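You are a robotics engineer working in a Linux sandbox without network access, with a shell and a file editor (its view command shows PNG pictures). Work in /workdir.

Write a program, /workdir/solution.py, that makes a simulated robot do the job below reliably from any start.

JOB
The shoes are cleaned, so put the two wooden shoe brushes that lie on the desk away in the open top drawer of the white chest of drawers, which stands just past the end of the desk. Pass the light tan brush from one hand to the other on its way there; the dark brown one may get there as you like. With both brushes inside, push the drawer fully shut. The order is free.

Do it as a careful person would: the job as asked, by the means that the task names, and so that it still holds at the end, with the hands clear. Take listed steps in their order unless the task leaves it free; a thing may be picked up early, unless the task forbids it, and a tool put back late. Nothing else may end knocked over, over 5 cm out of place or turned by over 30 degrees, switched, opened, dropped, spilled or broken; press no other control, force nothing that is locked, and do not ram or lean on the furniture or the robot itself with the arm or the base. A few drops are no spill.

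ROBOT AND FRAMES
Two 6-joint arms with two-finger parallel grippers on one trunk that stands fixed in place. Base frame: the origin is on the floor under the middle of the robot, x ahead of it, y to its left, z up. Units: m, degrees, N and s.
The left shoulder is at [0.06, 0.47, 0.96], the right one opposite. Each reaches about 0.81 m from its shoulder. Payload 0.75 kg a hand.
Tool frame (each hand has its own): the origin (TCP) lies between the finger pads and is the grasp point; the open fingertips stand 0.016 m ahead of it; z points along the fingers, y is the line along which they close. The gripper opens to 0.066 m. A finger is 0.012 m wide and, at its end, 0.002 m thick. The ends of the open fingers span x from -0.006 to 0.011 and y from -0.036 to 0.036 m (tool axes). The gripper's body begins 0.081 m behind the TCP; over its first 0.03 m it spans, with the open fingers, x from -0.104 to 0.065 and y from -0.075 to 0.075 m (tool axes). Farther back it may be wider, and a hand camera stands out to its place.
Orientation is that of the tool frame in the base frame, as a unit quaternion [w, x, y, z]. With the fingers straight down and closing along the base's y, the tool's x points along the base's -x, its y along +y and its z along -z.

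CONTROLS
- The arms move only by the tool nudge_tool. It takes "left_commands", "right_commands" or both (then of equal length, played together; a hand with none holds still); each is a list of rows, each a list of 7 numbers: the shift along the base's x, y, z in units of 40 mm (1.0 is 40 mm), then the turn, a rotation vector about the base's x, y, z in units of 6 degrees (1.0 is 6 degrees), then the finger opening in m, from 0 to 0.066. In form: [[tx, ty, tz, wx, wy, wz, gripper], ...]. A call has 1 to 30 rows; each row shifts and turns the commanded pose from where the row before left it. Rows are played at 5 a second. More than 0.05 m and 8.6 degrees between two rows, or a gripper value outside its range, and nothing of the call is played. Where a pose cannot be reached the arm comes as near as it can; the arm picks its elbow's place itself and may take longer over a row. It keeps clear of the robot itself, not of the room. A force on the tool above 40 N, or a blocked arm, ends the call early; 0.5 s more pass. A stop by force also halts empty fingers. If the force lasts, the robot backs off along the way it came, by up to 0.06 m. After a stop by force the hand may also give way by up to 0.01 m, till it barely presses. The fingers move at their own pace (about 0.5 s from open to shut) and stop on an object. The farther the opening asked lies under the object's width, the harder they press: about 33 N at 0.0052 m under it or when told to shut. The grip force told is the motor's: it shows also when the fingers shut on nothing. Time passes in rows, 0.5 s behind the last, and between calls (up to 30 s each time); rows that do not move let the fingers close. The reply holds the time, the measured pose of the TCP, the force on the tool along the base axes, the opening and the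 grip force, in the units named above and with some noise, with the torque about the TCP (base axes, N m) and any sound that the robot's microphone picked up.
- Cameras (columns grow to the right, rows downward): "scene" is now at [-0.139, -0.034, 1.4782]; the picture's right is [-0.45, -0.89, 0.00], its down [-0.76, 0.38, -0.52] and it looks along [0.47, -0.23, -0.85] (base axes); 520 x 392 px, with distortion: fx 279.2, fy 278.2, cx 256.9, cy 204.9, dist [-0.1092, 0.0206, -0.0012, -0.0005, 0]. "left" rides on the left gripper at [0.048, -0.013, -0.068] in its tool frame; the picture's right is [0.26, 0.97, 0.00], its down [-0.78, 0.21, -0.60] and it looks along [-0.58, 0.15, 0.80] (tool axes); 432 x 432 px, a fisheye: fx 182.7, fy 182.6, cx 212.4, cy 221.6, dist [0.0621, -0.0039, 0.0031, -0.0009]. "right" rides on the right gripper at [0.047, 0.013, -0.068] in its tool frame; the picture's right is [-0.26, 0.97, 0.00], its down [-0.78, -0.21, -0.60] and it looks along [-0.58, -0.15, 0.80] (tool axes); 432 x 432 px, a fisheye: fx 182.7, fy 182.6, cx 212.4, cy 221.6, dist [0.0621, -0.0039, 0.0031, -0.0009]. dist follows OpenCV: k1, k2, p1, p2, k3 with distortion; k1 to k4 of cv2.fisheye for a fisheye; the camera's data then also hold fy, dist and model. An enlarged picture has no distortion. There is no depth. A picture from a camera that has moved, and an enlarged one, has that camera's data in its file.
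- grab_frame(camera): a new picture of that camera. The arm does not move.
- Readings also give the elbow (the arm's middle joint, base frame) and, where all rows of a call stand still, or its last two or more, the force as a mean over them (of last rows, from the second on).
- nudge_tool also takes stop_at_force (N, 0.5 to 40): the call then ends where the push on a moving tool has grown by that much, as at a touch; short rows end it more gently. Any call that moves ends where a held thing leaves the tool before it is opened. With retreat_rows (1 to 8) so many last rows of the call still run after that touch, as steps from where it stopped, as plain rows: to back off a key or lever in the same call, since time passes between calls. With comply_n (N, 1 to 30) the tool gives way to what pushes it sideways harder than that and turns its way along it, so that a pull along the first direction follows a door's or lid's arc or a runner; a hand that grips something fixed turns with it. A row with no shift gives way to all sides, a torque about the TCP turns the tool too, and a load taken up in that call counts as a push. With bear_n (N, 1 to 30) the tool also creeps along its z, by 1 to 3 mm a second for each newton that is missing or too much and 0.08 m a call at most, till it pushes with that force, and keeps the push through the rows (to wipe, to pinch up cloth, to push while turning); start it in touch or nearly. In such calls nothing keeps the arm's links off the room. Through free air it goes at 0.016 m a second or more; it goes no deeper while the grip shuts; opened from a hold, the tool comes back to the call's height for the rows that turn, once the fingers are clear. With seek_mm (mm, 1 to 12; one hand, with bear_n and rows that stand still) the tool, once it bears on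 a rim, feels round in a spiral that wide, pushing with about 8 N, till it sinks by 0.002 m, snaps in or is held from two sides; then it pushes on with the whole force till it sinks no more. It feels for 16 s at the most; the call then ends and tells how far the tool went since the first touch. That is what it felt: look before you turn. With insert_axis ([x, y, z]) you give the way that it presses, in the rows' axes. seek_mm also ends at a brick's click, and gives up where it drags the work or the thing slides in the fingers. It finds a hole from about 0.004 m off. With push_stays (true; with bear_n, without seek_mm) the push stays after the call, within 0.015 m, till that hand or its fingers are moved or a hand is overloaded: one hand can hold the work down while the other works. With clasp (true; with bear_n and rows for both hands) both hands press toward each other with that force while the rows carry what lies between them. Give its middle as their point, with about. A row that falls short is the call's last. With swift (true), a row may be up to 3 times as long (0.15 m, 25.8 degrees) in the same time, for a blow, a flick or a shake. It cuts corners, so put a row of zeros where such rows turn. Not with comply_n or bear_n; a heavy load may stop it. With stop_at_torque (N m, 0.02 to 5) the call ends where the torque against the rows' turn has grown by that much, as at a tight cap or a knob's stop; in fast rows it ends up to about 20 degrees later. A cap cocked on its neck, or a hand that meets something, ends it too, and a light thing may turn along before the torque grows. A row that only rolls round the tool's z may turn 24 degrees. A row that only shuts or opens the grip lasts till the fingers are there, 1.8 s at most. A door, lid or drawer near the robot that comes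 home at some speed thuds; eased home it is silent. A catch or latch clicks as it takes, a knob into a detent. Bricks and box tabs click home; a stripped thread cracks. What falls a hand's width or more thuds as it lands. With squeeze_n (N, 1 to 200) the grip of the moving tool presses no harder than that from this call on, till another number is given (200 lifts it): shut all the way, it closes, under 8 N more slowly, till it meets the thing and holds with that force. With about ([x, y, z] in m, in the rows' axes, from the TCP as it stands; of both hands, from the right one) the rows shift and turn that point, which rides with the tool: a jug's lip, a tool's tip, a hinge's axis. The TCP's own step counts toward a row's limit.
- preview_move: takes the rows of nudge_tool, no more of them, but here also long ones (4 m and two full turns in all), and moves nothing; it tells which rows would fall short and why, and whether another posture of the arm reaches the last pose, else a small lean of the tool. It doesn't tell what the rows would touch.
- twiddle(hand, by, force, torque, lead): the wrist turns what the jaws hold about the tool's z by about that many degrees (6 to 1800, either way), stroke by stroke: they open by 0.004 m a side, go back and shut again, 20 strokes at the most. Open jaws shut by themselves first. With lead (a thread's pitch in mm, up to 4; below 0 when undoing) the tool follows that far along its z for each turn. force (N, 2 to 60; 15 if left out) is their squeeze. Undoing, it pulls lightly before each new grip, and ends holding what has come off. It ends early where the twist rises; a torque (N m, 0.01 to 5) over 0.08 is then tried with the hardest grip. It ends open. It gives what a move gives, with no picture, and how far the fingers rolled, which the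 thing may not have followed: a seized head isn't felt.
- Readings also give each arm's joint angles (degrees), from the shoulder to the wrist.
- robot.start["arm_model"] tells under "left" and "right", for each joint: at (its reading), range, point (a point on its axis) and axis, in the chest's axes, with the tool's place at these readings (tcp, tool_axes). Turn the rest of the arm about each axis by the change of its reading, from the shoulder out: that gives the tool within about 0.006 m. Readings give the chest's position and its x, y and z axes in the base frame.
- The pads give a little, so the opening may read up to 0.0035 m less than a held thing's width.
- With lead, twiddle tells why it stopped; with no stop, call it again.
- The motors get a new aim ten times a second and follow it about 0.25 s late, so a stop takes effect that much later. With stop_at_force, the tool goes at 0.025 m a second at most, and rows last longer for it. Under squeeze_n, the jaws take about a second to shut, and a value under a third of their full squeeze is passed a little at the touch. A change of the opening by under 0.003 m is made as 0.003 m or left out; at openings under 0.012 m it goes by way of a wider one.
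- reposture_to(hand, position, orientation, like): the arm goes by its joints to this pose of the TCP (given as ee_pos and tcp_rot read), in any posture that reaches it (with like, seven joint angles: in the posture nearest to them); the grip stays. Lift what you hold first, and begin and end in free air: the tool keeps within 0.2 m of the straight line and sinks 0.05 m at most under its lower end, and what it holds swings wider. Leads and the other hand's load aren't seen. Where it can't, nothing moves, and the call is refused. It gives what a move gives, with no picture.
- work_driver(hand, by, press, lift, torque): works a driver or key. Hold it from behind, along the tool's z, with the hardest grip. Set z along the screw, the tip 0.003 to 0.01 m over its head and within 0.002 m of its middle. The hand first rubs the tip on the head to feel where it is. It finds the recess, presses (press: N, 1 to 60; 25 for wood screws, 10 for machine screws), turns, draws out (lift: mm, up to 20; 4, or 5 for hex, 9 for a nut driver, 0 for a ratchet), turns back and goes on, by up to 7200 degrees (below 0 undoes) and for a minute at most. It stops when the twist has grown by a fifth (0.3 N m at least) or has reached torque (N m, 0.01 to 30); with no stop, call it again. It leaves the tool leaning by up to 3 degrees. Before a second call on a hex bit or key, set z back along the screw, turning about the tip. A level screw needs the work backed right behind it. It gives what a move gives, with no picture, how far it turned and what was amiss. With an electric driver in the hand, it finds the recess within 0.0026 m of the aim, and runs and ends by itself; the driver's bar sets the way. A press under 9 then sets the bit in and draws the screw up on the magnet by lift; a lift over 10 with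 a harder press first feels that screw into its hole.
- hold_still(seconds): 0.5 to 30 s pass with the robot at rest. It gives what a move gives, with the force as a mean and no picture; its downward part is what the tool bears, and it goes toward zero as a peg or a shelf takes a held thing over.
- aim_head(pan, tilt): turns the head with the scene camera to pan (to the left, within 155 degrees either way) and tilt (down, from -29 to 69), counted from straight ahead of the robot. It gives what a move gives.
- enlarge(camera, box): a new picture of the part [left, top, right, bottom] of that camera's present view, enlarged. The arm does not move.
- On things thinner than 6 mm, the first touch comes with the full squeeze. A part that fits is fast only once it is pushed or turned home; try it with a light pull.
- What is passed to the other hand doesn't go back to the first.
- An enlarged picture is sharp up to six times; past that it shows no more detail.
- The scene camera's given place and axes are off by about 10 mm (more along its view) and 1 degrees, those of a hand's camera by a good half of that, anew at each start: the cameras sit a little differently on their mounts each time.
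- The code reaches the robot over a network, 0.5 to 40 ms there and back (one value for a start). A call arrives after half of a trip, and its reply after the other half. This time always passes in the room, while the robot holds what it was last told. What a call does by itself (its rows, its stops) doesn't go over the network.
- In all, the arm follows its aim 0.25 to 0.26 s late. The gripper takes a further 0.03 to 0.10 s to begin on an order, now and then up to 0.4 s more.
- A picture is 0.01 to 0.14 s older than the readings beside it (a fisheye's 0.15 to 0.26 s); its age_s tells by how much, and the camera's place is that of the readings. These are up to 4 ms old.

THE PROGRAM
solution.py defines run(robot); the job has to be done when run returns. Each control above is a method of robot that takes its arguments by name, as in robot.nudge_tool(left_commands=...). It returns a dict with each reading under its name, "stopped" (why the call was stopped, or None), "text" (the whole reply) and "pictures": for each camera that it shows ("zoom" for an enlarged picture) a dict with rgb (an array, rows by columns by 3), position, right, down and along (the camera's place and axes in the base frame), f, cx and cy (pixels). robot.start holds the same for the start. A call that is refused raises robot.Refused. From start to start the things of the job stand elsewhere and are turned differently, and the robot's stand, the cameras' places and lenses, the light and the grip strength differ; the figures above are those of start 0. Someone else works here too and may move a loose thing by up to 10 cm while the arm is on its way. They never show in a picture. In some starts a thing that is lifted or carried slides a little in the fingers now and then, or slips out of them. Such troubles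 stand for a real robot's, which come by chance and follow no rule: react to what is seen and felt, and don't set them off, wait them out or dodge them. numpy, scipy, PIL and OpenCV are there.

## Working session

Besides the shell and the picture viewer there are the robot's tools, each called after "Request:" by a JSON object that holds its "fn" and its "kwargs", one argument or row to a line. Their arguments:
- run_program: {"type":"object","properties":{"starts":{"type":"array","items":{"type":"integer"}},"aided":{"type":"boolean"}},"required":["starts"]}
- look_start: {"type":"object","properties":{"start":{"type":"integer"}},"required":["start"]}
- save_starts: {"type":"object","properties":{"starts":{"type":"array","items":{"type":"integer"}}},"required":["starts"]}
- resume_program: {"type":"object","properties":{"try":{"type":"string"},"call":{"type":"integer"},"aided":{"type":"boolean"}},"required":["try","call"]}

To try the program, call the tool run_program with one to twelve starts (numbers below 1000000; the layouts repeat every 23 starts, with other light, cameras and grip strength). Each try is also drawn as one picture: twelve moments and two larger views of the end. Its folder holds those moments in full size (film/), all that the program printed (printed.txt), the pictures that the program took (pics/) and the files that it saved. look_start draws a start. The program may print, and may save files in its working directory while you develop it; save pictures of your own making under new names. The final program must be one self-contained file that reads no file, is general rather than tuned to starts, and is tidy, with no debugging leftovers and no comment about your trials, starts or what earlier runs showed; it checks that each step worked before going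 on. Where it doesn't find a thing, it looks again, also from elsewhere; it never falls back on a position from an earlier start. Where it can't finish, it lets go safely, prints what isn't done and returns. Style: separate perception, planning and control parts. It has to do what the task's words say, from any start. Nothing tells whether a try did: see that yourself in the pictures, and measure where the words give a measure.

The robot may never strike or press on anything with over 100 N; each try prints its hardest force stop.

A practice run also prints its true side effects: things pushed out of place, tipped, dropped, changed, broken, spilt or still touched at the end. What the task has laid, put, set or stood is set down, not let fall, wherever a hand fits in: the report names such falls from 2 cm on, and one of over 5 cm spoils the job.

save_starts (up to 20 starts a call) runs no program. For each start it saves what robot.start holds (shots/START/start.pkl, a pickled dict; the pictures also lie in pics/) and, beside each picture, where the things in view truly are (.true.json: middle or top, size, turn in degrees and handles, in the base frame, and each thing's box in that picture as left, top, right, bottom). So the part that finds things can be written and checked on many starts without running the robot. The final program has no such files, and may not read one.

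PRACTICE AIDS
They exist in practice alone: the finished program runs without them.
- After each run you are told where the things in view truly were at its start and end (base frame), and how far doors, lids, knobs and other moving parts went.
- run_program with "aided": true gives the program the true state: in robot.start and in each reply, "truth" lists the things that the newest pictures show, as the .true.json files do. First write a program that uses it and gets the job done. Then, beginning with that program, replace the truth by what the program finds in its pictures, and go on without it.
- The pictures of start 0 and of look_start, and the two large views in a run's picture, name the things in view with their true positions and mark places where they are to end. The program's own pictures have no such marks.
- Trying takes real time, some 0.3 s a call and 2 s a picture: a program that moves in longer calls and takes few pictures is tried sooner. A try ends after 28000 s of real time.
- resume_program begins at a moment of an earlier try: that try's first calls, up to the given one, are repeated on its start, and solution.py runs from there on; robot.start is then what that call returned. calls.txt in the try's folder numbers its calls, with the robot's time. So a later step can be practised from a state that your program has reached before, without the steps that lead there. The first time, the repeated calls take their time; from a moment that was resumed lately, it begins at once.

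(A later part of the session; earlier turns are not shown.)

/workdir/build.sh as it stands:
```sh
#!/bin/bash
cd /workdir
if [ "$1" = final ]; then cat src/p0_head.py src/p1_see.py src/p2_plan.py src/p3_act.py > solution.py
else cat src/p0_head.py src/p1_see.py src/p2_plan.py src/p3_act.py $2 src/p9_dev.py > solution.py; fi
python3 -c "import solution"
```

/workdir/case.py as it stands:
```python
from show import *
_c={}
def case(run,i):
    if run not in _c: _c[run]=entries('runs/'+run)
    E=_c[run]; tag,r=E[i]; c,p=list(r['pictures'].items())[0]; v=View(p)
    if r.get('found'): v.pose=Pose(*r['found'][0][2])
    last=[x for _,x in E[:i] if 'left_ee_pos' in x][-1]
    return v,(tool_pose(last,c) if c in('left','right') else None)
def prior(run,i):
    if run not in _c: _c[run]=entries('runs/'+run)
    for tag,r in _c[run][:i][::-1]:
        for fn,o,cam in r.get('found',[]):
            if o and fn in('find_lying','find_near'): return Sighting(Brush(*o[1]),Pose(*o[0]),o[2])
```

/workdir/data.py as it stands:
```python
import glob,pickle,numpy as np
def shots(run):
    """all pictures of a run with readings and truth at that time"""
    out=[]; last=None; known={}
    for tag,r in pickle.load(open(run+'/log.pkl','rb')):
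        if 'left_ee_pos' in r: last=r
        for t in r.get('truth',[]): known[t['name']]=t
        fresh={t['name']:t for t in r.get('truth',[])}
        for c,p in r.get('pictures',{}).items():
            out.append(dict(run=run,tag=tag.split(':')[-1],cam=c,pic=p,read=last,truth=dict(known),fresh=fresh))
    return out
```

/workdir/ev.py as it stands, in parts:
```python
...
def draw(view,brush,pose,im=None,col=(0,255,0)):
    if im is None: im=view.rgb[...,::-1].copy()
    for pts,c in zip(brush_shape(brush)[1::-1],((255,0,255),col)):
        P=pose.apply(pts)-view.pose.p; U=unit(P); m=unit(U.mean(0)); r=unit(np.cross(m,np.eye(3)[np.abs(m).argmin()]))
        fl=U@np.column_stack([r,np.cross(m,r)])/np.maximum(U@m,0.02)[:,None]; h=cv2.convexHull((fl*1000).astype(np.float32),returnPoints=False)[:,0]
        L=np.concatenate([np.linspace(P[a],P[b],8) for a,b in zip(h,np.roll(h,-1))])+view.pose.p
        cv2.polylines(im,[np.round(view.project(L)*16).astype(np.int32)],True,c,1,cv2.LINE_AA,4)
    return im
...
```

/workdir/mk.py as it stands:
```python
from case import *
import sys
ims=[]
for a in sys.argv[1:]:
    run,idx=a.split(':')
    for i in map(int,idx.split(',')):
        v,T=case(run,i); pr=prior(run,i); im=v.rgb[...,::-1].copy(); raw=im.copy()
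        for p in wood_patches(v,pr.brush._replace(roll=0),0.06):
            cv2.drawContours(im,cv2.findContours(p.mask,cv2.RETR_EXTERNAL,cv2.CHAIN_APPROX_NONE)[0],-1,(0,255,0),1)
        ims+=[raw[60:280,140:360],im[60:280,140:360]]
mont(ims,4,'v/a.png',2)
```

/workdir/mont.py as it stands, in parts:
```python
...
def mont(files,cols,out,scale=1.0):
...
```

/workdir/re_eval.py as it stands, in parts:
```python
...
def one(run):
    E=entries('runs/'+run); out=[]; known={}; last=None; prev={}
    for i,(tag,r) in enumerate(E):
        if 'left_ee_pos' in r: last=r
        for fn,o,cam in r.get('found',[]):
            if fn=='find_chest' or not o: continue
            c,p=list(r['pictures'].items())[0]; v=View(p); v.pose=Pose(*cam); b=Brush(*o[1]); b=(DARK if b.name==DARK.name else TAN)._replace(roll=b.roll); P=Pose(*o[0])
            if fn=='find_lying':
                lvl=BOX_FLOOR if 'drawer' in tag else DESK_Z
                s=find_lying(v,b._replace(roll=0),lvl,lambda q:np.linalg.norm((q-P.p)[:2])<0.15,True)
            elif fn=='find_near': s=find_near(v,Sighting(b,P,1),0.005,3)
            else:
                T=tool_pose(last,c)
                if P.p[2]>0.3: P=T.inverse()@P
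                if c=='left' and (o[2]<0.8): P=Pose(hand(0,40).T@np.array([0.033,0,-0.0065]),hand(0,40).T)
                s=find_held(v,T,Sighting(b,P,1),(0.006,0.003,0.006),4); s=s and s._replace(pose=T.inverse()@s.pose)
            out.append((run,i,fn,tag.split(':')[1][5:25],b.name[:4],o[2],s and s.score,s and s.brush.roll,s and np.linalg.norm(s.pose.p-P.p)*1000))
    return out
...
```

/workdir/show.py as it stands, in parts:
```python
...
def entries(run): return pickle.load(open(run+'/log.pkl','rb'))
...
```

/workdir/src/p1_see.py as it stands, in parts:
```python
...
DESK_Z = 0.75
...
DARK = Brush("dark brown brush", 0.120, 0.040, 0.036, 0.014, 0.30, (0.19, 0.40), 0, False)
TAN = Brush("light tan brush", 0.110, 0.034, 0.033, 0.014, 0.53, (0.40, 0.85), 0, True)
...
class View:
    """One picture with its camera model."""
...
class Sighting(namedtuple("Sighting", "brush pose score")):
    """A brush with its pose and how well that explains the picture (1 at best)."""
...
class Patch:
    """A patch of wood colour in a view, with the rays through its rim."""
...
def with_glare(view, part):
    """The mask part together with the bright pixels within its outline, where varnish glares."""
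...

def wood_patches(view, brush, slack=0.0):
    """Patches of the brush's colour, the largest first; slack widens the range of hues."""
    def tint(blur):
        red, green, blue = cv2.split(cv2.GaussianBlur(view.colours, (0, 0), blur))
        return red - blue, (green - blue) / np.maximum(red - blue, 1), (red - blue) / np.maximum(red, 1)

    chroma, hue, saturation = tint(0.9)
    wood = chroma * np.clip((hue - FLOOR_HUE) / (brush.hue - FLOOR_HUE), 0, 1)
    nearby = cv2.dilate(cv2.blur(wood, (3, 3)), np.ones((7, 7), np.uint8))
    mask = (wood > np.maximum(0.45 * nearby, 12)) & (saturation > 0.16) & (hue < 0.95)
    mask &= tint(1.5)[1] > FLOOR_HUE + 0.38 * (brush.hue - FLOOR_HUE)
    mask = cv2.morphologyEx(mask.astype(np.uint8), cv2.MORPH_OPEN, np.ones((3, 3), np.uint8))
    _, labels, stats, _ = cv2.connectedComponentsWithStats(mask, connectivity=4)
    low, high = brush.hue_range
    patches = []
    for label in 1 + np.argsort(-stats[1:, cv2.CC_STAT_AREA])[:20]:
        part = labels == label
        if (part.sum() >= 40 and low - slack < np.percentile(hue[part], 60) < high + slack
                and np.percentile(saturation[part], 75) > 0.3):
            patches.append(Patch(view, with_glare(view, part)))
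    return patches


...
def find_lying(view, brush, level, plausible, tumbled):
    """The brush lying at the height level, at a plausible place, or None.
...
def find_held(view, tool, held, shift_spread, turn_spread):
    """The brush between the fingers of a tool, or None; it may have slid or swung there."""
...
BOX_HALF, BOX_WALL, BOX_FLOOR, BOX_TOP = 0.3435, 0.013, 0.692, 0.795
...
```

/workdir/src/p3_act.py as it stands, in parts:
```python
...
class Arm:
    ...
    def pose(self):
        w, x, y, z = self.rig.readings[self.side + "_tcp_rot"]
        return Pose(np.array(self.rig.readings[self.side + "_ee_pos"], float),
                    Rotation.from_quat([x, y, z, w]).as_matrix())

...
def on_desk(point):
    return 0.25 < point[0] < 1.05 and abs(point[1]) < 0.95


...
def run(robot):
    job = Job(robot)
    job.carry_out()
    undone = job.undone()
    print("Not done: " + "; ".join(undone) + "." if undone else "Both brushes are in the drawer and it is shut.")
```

View /workdir/v/a.png

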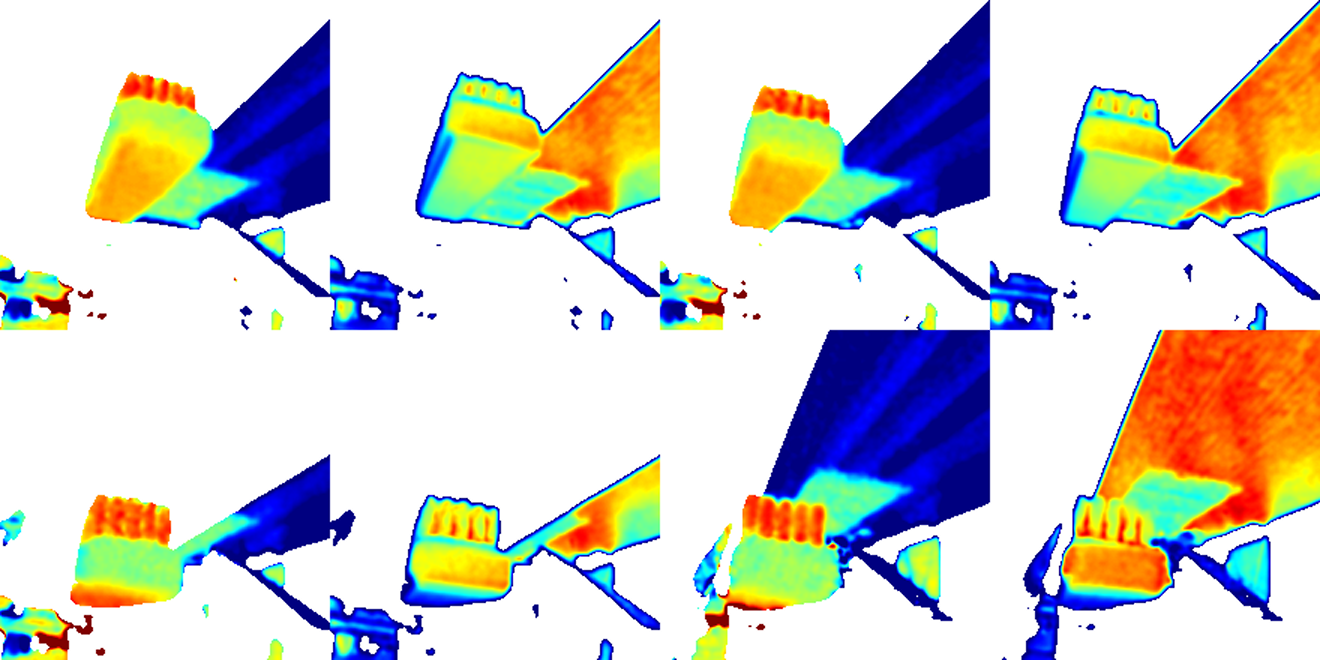

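```bash
cd /workdir && cp src/p1_see.py /tmp/p1_before.py && python3 - <<'EOF'
p='src/p1_see.py'; s=open(p).read()
s=s.replace('''def wood_patches(view, brush, slack=0.0):''','''def without_tails(part):
    """The mask part without what hangs on to its main body by a thin neck."""
    size = 2 * int(np.sqrt(part.sum()) / 12) + 1
    disc = cv2.getStructuringElement(cv2.MORPH_ELLIPSE, (size, size))
    count, labels, stats, _ = cv2.connectedComponentsWithStats(cv2.erode(part.astype(np.uint8), disc))
    if count < 2:
        return part.astype(np.uint8)
    body = (labels == 1 + stats[1:, cv2.CC_STAT_AREA].argmax()).astype(np.uint8)
    return part & cv2.dilate(body, np.ones((size + 2, size + 2), np.uint8))


def wood_patches(view, brush, slack=0.0):''')
s=s.replace("patches.append(Patch(view, with_glare(view, part)))","patches.append(Patch(view, without_tails(part) if brush.pale else with_glare(view, part)))")
open(p,'w').write(s)
p='re_eval.py'; s=open(p).read()
s=s.replace("s=find_held(v,T,Sighting(b,P,1),(0.006,0.003,0.006),4)","s=find_held(v,T,Sighting(b,P,1),(0.006,0.003,0.006),4)").replace("Pool(8)","Pool(2)")
open(p,'w').write(s)
EOF
./build.sh; time python3 re_eval.py '012*' '013*' '014*' | cut -c1-150
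```

```text
012_start0 80 find_held check_hold<pick ligh 0.53 0.71 0 48.88
012_start0 83 find_held check_hold<put_back ligh 0.66 0.71 0 48.89
012_start0 91 find_held check_hold<put_back ligh 0.52 0.61 0 46.47
012_start0 99 find_held check_hold<put_back ligh 0.57 None None None
012_start0 107 find_held check_hold<put_back ligh 0.61 0.62 0 46.32
012_start0 115 find_held check_hold<put_back ligh 0.59 0.61 0 46.08
012_start0 123 find_held check_hold<put_back ligh 0.54 0.6 0 45.57
012_start0 131 find_held check_hold<put_back ligh 0.54 None None None
012_start0 139 find_held check_hold<put_back ligh 0.55 0.65 0 46.1
012_start0 147 find_held check_hold<put_back ligh 0.58 None None None
012_start0 155 find_held check_hold<put_back ligh 0.54 None None None
012_start0 163 find_held check_hold<put_back ligh 0.59 0.61 0 45.29
012_start0 171 find_held check_hold<put_back ligh 0.56 None None None
012_start12 78 find_lying straddle<turn_on_des dark 0.64 0.93 0 11.34
012_start12 91 find_lying straddle<turn_on_des dark 0.6 0.93 0 9.46
012_start12 118 find_lying straddle<turn_on_des dark 0.63 0.94 0 7.48
012_start12 151 find_held check_hold<pass_to_r ligh 0.9 0.8 0 8.45
012_start15 122 find_held check_hold<pick ligh 0.75 0.76 0 5.15
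013_start0 70 find_lying look_again<straddle ligh 0.92 0.94 0 5.26
013_start1 73 find_held check_hold<stow dark 0.57 None None None
013_start12 103 find_held check_hold<pick ligh 0.52 0.64 0 7.59
013_start12 106 find_held check_hold<put_back ligh 0.49 0.62 0 7.97
013_start12 153 find_near straddle<pick ligh 0.62 0.64 0 0.54
013_start12 157 find_held check_hold<pick ligh 0.48 0.63 0 5.36
013_start12 160 find_held check_hold<put_back ligh 0.49 0.64 0 16.45
013_start12 190 find_held check_hold<pass_to_r ligh 0.77 0.78 0 5.64
013_start14 77 find_near straddle<pick ligh 0.85 0.62 0 1.11
013_start15 90 find_lying look_again<straddle ligh 0.91 0.93 0 7.49
013_start20 45 find_held check_hold<pick dark 0.58 0.76 0 6.76
014_start2 73 find_lying look_again<straddle ligh 0.81 0.82 -90 2.99
014_start21 73 find_lying look_again<straddle ligh 0.69 0.81 -90 12.04
014_start21 78 find_lying look_again<straddle ligh 0.62 0.83 0 11.33
014_start21 82 find_near straddle<pick ligh 0.58 0.74 0 8.4
014_start21 86 find_held check_hold<pick ligh 0.56 0.66 0 5.57
014_start4 78 find_near straddle<pick ligh 0.9 0.68 0 9.54
014_start4 82 find_held check_hold<pick ligh 0.86 0.59 0 13.13
014_start5 45 find_held check_hold<pick dark 0.61 0.61 0 8.43
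014_start8 62 find_lying _views<search_desk<s ligh 0.51 0.54 -90 16.74
014_start8 85 find_held check_hold<pick ligh 0.9 0.71 0 7.19
014_start8 88 find_held check_hold<pass_to_r ligh 0.89 0.74 0 5.11
('find_held', 'check_hold<pass_to_r', 'ligh') 25 old [0.74 0.88] new [0.67 0.73 0.83]
('find_held', 'check_hold<pick', 'dark') 24 old [0.58 0.91] new [0.61 0.76 0.94]
('find_held', 'check_hold<pick', 'ligh') 26 old [0.48 0.87] new [0.59 0.65 0.77]
('find_held', 'check_hold<put_back', 'ligh') 14 old [0.49 0.55] new [0.   0.   0.61]
('find_held', 'check_hold<stow', 'dark') 26 old [0.57 0.9 ] new [0.   0.78 0.92]
('find_held', 'check_hold<stow', 'ligh') 25 old [0.87 0.96] new [0.96 0.96 0.97]
('find_held', 'pass_to_right', 'ligh') 12 old [0.94 0.98] new [0.99 0.99 1.  ]
('find_lying', '_views<search_desk<s', 'dark') 28 old [0.78 0.87] new [0.78 0.83 0.86]
('find_lying', '_views<search_desk<s', 'ligh') 28 old [0.51 0.87] new [0.54 0.75 0.84]
('find_lying', 'look_again<hover', 'dark') 25 old [0.86 0.98] new [0.86 0.92 0.99]
('find_lying', 'look_again<hover', 'ligh') 29 old [0.95 0.97] new [0.95 0.96 0.97]
('find_lying', 'look_again<straddle', 'dark') 22 old [0.91 0.98] new [0.93 0.94 0.98]
('find_lying', 'look_again<straddle', 'ligh') 31 old [0.62 0.95] new [0.81 0.91 0.95]
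('find_lying', 'spot_in_drawer<stow', 'dark') 26 old [0.97 0.99] new [0.97 0.98 0.99]
('find_lying', 'spot_in_drawer<stow', 'ligh') 25 old [0.98 0.99] new [0.98 0.98 0.99]
('find_lying', 'straddle<pick', 'dark') 20 old [0.71 0.97] new [0.95 0.97 0.99]
('find_lying', 'straddle<pick', 'ligh') 27 old [0.68 0.97] new [0.93 0.95 0.97]
('find_lying', 'straddle<turn_on_des', 'dark') 16 old [0.6  0.86] new [0.89 0.91 0.96]
('find_lying', 'straddle<turn_on_des', 'ligh') 18 old [0.92 0.97] new [0.9  0.91 0.96]
('find_lying', 'survey<pick', 'dark') 48 old [0.93 0.96] new [0.93 0.95 0.95]
('find_lying', 'survey<pick', 'ligh') 54 old [0.93 0.96] new [0.93 0.95 0.96]
('find_near', 'look_again<straddle', 'ligh') 2 old [0.63 0.66] new [0.75 0.76 0.81]
('find_near', 'offered<pass_to_righ', 'ligh') 47 old [0.8  0.95] new [0.95 0.95 0.97]
('find_near', 'pass_to_right', 'ligh') 29 old [0.95 0.98] new [0.95 0.96 0.98]
('find_near', 'straddle<pick', 'dark') 29 old [0.45 0.93] new [0.76 0.9  0.95]
('find_near', 'straddle<pick', 'ligh') 32 old [0.51 0.93] new [0.62 0.7  0.91]
('find_near', 'straddle<turn_on_des', 'ligh') 1 old [0.92 0.92] new [0.93 0.93 0.93]
real	1m24.583s
user	2m37.844s
sys	0m1.099s
```

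```bash
cd /workdir && python3 mk.py 013_start14:77 014_start4:78,82 014_start8:85 013_start12:103,153
```

```text
(no output)
```

View /workdir/v/a.png

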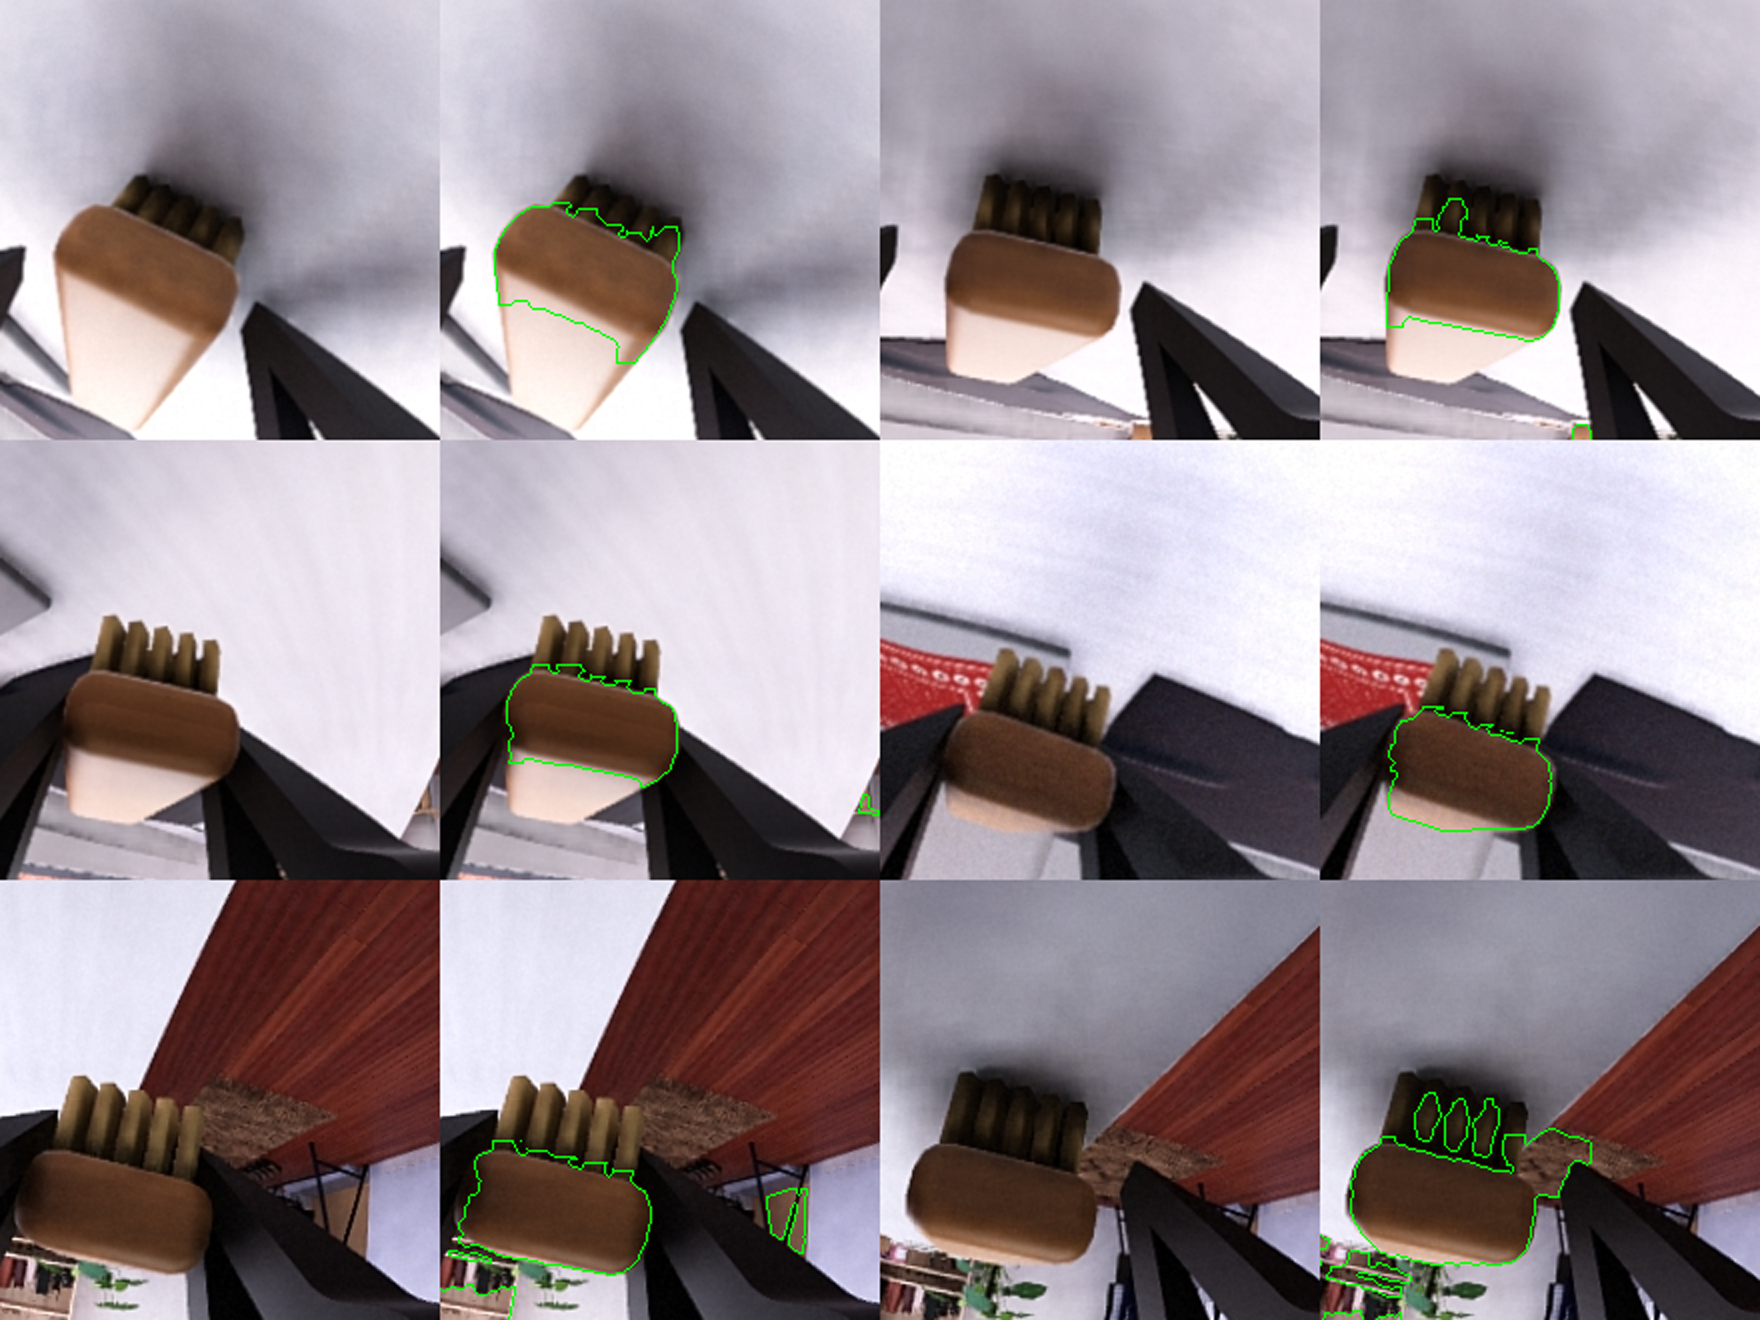

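```bash
cd /workdir && cp /tmp/p1_before.py src/p1_see.py && python3 - <<'EOF'
p='src/p1_see.py'; s=open(p).read()
s=s.replace('''def wood_patches(view, brush, slack=0.0):''','''def without_tails(part, doubtful):
    """The mask part without the doubtful pixels that hang on to its main body by a thin neck."""
    size = 2 * int(np.sqrt(part.sum()) / 9) + 1
    disc = cv2.getStructuringElement(cv2.MORPH_ELLIPSE, (size, size))
    count, labels, stats, _ = cv2.connectedComponentsWithStats(cv2.erode(part.astype(np.uint8), disc))
    if count < 2:
        return part
    body = (labels == 1 + stats[1:, cv2.CC_STAT_AREA].argmax()).astype(np.uint8)
    kept = part & (cv2.dilate(body, disc, iterations=1) | cv2.erode((~doubtful).astype(np.uint8), None))
    return cv2.morphologyEx(kept, cv2.MORPH_OPEN, None) > 0


def wood_patches(view, brush, slack=0.0):''')
s=s.replace("patches.append(Patch(view, with_glare(view, part)))","patches.append(Patch(view, with_glare(view, without_tails(part, hue < brush.hue - 0.11))))")
open(p,'w').write(s)
EOF
./build.sh; python3 mk.py 014_start21:73,78,82,86 013_start14:77 014_start4:78,82 014_start8:85 013_start12:103,153 && python3 -c "
import cv2;a=cv2.imread('v/a.png');cv2.imwrite('v/a.png',cv2.resize(a,None,fx=.6,fy=.6,interpolation=cv2.INTER_AREA))"; time python3 re_eval.py '012*' '013*' '014*' | cut -c1-150 | grep -v '^012_start0 '
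```

```text
012_start12 78 find_lying straddle<turn_on_des dark 0.64 0.93 0 11.49
012_start12 91 find_lying straddle<turn_on_des dark 0.6 0.93 0 9.58
012_start12 118 find_lying straddle<turn_on_des dark 0.63 0.94 0 7.5
012_start12 151 find_held check_hold<pass_to_r ligh 0.9 0.88 0 9.1
012_start16 90 find_held check_hold<pass_to_r ligh 0.91 0.9 0 6.39
012_start32 81 find_held check_hold<pass_to_r ligh 0.92 0.89 0 8.87
013_start0 70 find_lying look_again<straddle ligh 0.92 0.94 0 5.47
013_start0 94 find_held check_hold<pass_to_r ligh 0.83 0.87 0 5.53
013_start1 45 find_near straddle<pick dark 0.69 0.79 0 5.09
013_start1 73 find_held check_hold<stow dark 0.57 None None None
013_start12 103 find_held check_hold<pick ligh 0.52 0.87 0 5.69
013_start12 106 find_held check_hold<put_back ligh 0.49 0.83 0 6.33
013_start12 157 find_held check_hold<pick ligh 0.48 0.86 0 6.2
013_start12 160 find_held check_hold<put_back ligh 0.49 0.83 0 6.62
013_start12 190 find_held check_hold<pass_to_r ligh 0.77 0.86 0 6.42
013_start15 90 find_lying look_again<straddle ligh 0.91 0.93 0 7.38
013_start20 45 find_held check_hold<pick dark 0.58 0.77 0 6.45
014_start21 73 find_lying look_again<straddle ligh 0.69 0.94 0 6.35
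014_start21 78 find_lying look_again<straddle ligh 0.62 0.93 0 11.44
014_start21 78 find_near look_again<straddle ligh 0.63 0.93 0 10.17
014_start21 82 find_near straddle<pick ligh 0.58 0.61 0 1.89
014_start21 86 find_held check_hold<pick ligh 0.56 0.74 0 10.81
014_start21 89 find_held check_hold<pass_to_r ligh 0.74 0.71 0 15.79
014_start5 45 find_held check_hold<pick dark 0.61 0.63 0 0.28
014_start8 62 find_lying _views<search_desk<s ligh 0.51 0.54 -90 16.74
('find_held', 'check_hold<pass_to_r', 'ligh') 25 old [0.74 0.88] new [0.71 0.84 0.89]
('find_held', 'check_hold<pick', 'dark') 24 old [0.58 0.91] new [0.63 0.77 0.93]
('find_held', 'check_hold<pick', 'ligh') 26 old [0.48 0.87] new [0.71 0.83 0.88]
('find_held', 'check_hold<put_back', 'ligh') 14 old [0.49 0.55] new [0.62 0.63 0.65]
('find_held', 'check_hold<stow', 'dark') 26 old [0.57 0.9 ] new [0.   0.78 0.91]
('find_held', 'check_hold<stow', 'ligh') 25 old [0.87 0.96] new [0.91 0.94 0.97]
('find_held', 'pass_to_right', 'ligh') 12 old [0.94 0.98] new [0.99 0.99 1.  ]
('find_lying', '_views<search_desk<s', 'dark') 28 old [0.78 0.87] new [0.78 0.82 0.86]
('find_lying', '_views<search_desk<s', 'ligh') 28 old [0.51 0.87] new [0.54 0.75 0.84]
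('find_lying', 'look_again<hover', 'dark') 25 old [0.86 0.98] new [0.86 0.92 0.99]
('find_lying', 'look_again<hover', 'ligh') 29 old [0.95 0.97] new [0.95 0.96 0.97]
('find_lying', 'look_again<straddle', 'dark') 22 old [0.91 0.98] new [0.93 0.94 0.98]
('find_lying', 'look_again<straddle', 'ligh') 31 old [0.62 0.95] new [0.81 0.93 0.95]
('find_lying', 'spot_in_drawer<stow', 'dark') 26 old [0.97 0.99] new [0.97 0.98 0.99]
('find_lying', 'spot_in_drawer<stow', 'ligh') 25 old [0.98 0.99] new [0.98 0.98 0.98]
('find_lying', 'straddle<pick', 'dark') 20 old [0.71 0.97] new [0.94 0.97 0.99]
('find_lying', 'straddle<pick', 'ligh') 27 old [0.68 0.97] new [0.94 0.95 0.97]
('find_lying', 'straddle<turn_on_des', 'dark') 16 old [0.6  0.86] new [0.88 0.91 0.96]
('find_lying', 'straddle<turn_on_des', 'ligh') 18 old [0.92 0.97] new [0.94 0.94 0.96]
('find_lying', 'survey<pick', 'dark') 48 old [0.93 0.96] new [0.93 0.95 0.95]
('find_lying', 'survey<pick', 'ligh') 54 old [0.93 0.96] new [0.93 0.95 0.96]
('find_near', 'look_again<straddle', 'ligh') 2 old [0.63 0.66] new [0.93 0.93 0.94]
('find_near', 'offered<pass_to_righ', 'ligh') 47 old [0.8  0.95] new [0.94 0.95 0.97]
('find_near', 'pass_to_right', 'ligh') 29 old [0.95 0.98] new [0.94 0.96 0.98]
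('find_near', 'straddle<pick', 'dark') 29 old [0.45 0.93] new [0.75 0.91 0.95]
('find_near', 'straddle<pick', 'ligh') 32 old [0.51 0.93] new [0.61 0.86 0.93]
('find_near', 'straddle<turn_on_des', 'ligh') 1 old [0.92 0.92] new [0.93 0.93 0.93]
real	1m17.875s
user	2m24.443s
sys	0m0.730s
```

View /workdir/v/a.png

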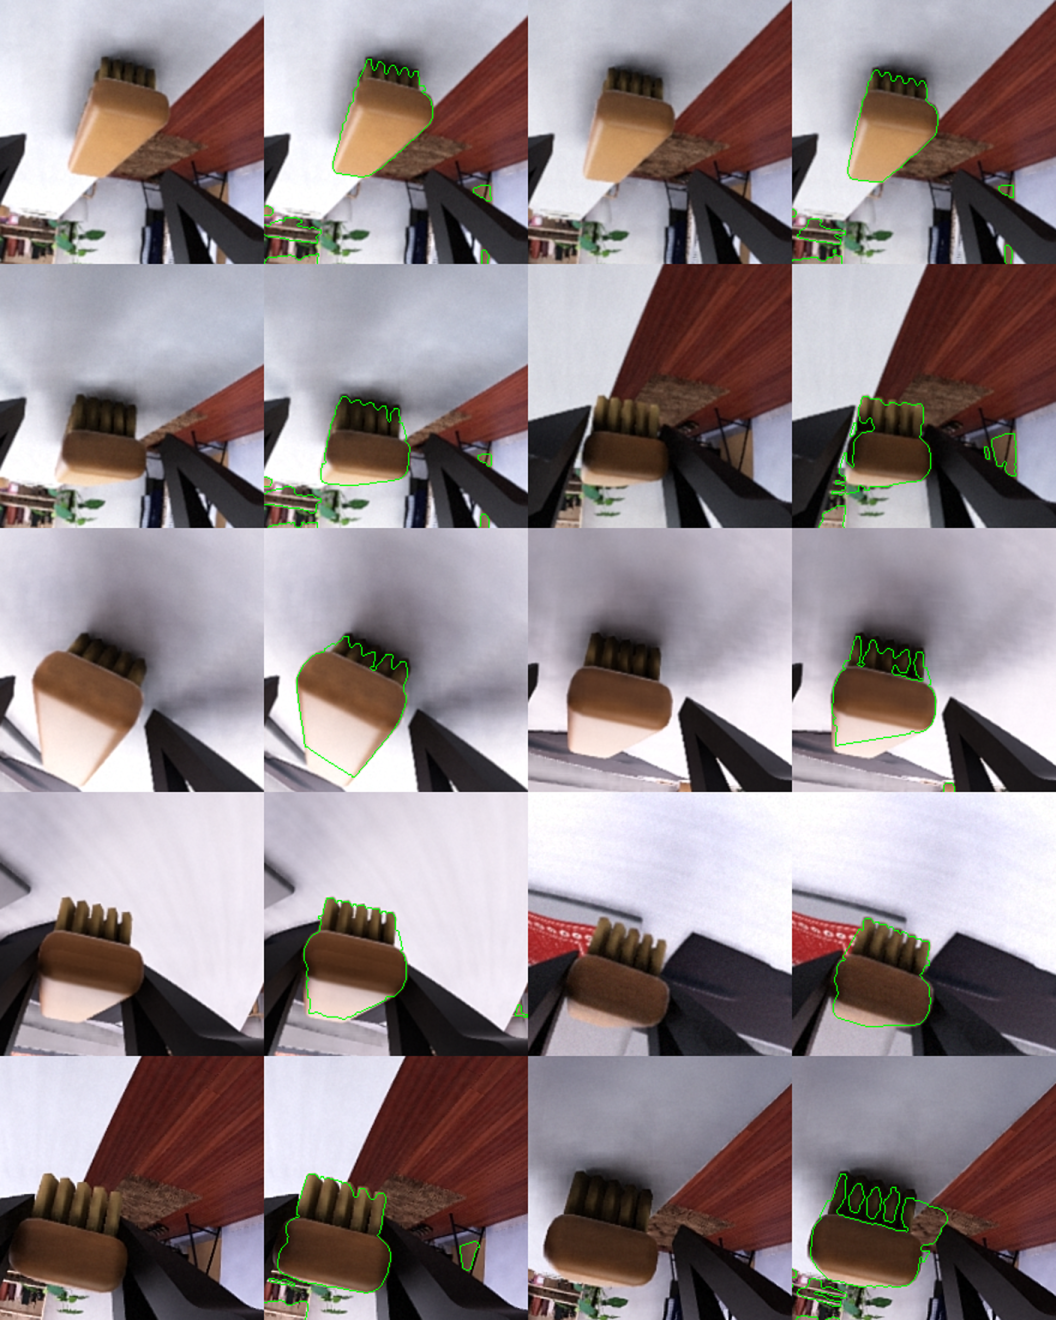

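```bash
cd /workdir && python3 - <<'EOF'
p='src/p1_see.py'; s=open(p).read()
s=s.replace('''    kept = part & (cv2.dilate(body, disc, iterations=1) | cv2.erode((~doubtful).astype(np.uint8), None))
    return cv2.morphologyEx(kept, cv2.MORPH_OPEN, None) > 0
''','''    kept = part & (cv2.dilate(body, disc) | cv2.erode((~doubtful).astype(np.uint8), None))
    return (body | cv2.morphologyEx(kept, cv2.MORPH_OPEN, None)) > 0
''')
open(p,'w').write(s)
EOF
./build.sh; cat > fp.py <<'EOF'
from case import *
import sys, solution as S
from multiprocessing import Pool
def one(run):
    E=entries(run); known={}; out=[]
    for i,(tag,r) in enumerate(E):
        for t in r.get('truth',[]): known[t['name'][:5]]=t
        if not('scene_views' in tag or 'survey' in tag or 'hover' in tag or 'spot_in' in tag or i==0): continue
        for c,p in r.get('pictures',{}).items():
            v=View(p)
            for b,k in((DARK,'horse'),(TAN,'crepe')):
                if k not in known: continue
                t=np.array(known[k]['centre'])
                if 'spot_in' in tag: lvl,pl=BOX_FLOOR,lambda q:abs(q[0]-.1)<.4 and -1.05<q[1]<-.6 and np.linalg.norm((q-t)[:2])>0.1
                else: lvl,pl=DESK_Z,lambda q:on_desk(q) and np.linalg.norm((q-t)[:2])>0.14
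                old=S.best_of; S.best_of=lambda s,l:old(s,min(l,0.25))
                s=find_lying(v,b,lvl,pl,True); S.best_of=old
                if s: out.append((round(s.score,2),run[5:],i,c,tag[10:35],b.name[:4],s.brush.roll,s.pose.p.round(2).tolist()))
    return out
if __name__=='__main__':
    runs=[r for a in sys.argv[1:] for r in sorted(glob.glob('runs/'+a))]
    R=sorted(sum(Pool(2).map(one,runs),[]),reverse=True)
    print(len(R))
    for r in R[:25]: print(*r)
EOF
time python3 fp.py '012*' '013*' '014*'
```

```text
multiprocessing.pool.RemoteTraceback: 
"""
Traceback (most recent call last):
  File "/workdir/fp.py", line 17, in one
    s=find_lying(v,b,lvl,pl,True); S.best_of=old
  File "<string>", line 428, in find_lying
  File "/workdir/fp.py", line 15, in <lambda>
    else: lvl,pl=DESK_Z,lambda q:on_desk(q) and np.linalg.norm((q-t)[:2])>0.14
                                 ^^^^^^^
NameError: name 'on_desk' is not defined
"""

The above exception was the direct cause of the following exception:

Traceback (most recent call last):
  File "/workdir/fp.py", line 22, in <module>
    R=sorted(sum(Pool(2).map(one,runs),[]),reverse=True)
                 ~~~~~~~~~~~^^^^^^^^^^
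NameError: name 'on_desk' is not defined

real	0m0.718s
user	0m0.922s
sys	0m0.188s
```

```bash
cd /workdir && head -8 ev.py; sed -i 's/^import sys, solution as S/import sys, solution as S\nfrom solution import */' fp.py; time python3 fp.py '012*' '013*' '014*'
```

```text
import sys,glob,pickle,time
exec(open('src/p0_head.py').read()+open('src/p1_see.py').read())
from data import shots; from mont import mont
def tool_pose(rd,side):
    q=rd[side+'_tcp_rot']; return Pose(np.array(rd[side+'_ee_pos'],float),Rotation.from_quat([*q[1:],q[0]]).as_matrix())
def load(run):
    S=shots(run)
    for s in S: s['view']=View(s['pic'])
98
0.89 013_start15 96 left :look<survey<pick dark 90 [0.45, 0.95, 0.77]
0.89 012_start11 62 left :look<survey<pick dark 90 [0.4, 0.94, 0.77]
0.8 013_start14 0 left  dark 0 [0.47, 0.91, 0.77]
0.8 012_start14 0 left  dark 0 [0.47, 0.91, 0.77]
0.78 014_start4 0 left  ligh 0 [0.48, 0.85, 0.77]
0.77 013_start12 0 left  ligh 90 [0.44, 0.82, 0.77]
0.77 012_start12 0 left  ligh 90 [0.44, 0.82, 0.77]
0.76 012_start19 0 left  ligh 90 [0.47, 0.89, 0.77]
0.74 014_start22 0 left  ligh 0 [0.42, 0.87, 0.77]
0.74 014_start21 0 left  dark 0 [0.33, 0.82, 0.77]
0.74 013_start12 122 left :look<look_again<hover ligh 180 [0.35, 0.81, 0.77]
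0.7 014_start4 70 left :look<look_again<hover dark -90 [0.56, 0.72, 0.77]
0.7 014_start17 0 left  dark 0 [0.42, 0.86, 0.77]
0.69 014_start9 0 left  ligh 0 [0.77, 0.69, 0.77]
0.68 013_start1 0 left  ligh 0 [0.71, 0.64, 0.77]
0.66 013_start20 0 left  dark -90 [0.44, 0.96, 0.77]
0.66 012_start20 0 left  dark -90 [0.44, 0.96, 0.77]
0.63 014_start4 0 right  dark 0 [0.52, 0.14, 0.77]
0.62 012_start19 0 right  dark 0 [0.6, 0.3, 0.77]
0.61 014_start9 31 right :look<look_again<hover dark 0 [0.38, 0.07, 0.77]
0.59 013_start14 67 left :look<look_again<hover dark 0 [0.51, 0.51, 0.77]
0.58 014_start21 32 right :look<look_again<hover dark 180 [0.48, -0.06, 0.77]
0.56 014_start22 0 scene  dark 180 [0.42, 0.59, 0.77]
0.56 013_start20 32 right :look<look_again<hover dark 0 [0.52, -0.14, 0.76]
0.56 013_start12 144 left :look<look_again<hover dark 0 [0.49, 0.59, 0.75]
real	0m31.368s
user	1m0.714s
sys	0m0.339s
```

```bash
cd /workdir && cat > fpv.py <<'EOF'
from case import *
import sys
from solution import on_desk
ims=[]
for run,i,c,b,pos in [('013_start15',96,'left',DARK,(.45,.95)),('013_start14',0,'left',DARK,(.47,.91)),('014_start4',0,'left',TAN,(.48,.85)),('013_start12',122,'left',TAN,(.35,.81)),('014_start4',70,'left',DARK,(.56,.72)),('014_start9',0,'left',TAN,(.77,.69)),('014_start4',0,'right',DARK,(.52,.14)),('014_start9',31,'right',DARK,(.38,.07)),('013_start14',67,'left',DARK,(.51,.51)),('014_start22',0,'scene',DARK,(.42,.59)),('014_start21',32,'right',DARK,(.48,-.06)),('013_start12',144,'left',DARK,(.49,.59))]:
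    v=View(entries('runs/'+run)[i][1]['pictures'][c]); s=find_lying(v,b,DESK_Z,lambda q:np.linalg.norm(q[:2]-pos)<.05,True)
    im=v.rgb[...,::-1].copy()
    if s: draw(v,s.brush,s.pose,im)
    ims.append(cv2.resize(im,(432,432)))
mont(ims,4,'v/a.png',0.9)
EOF
python3 fpv.py
```

```text
(no output)
```

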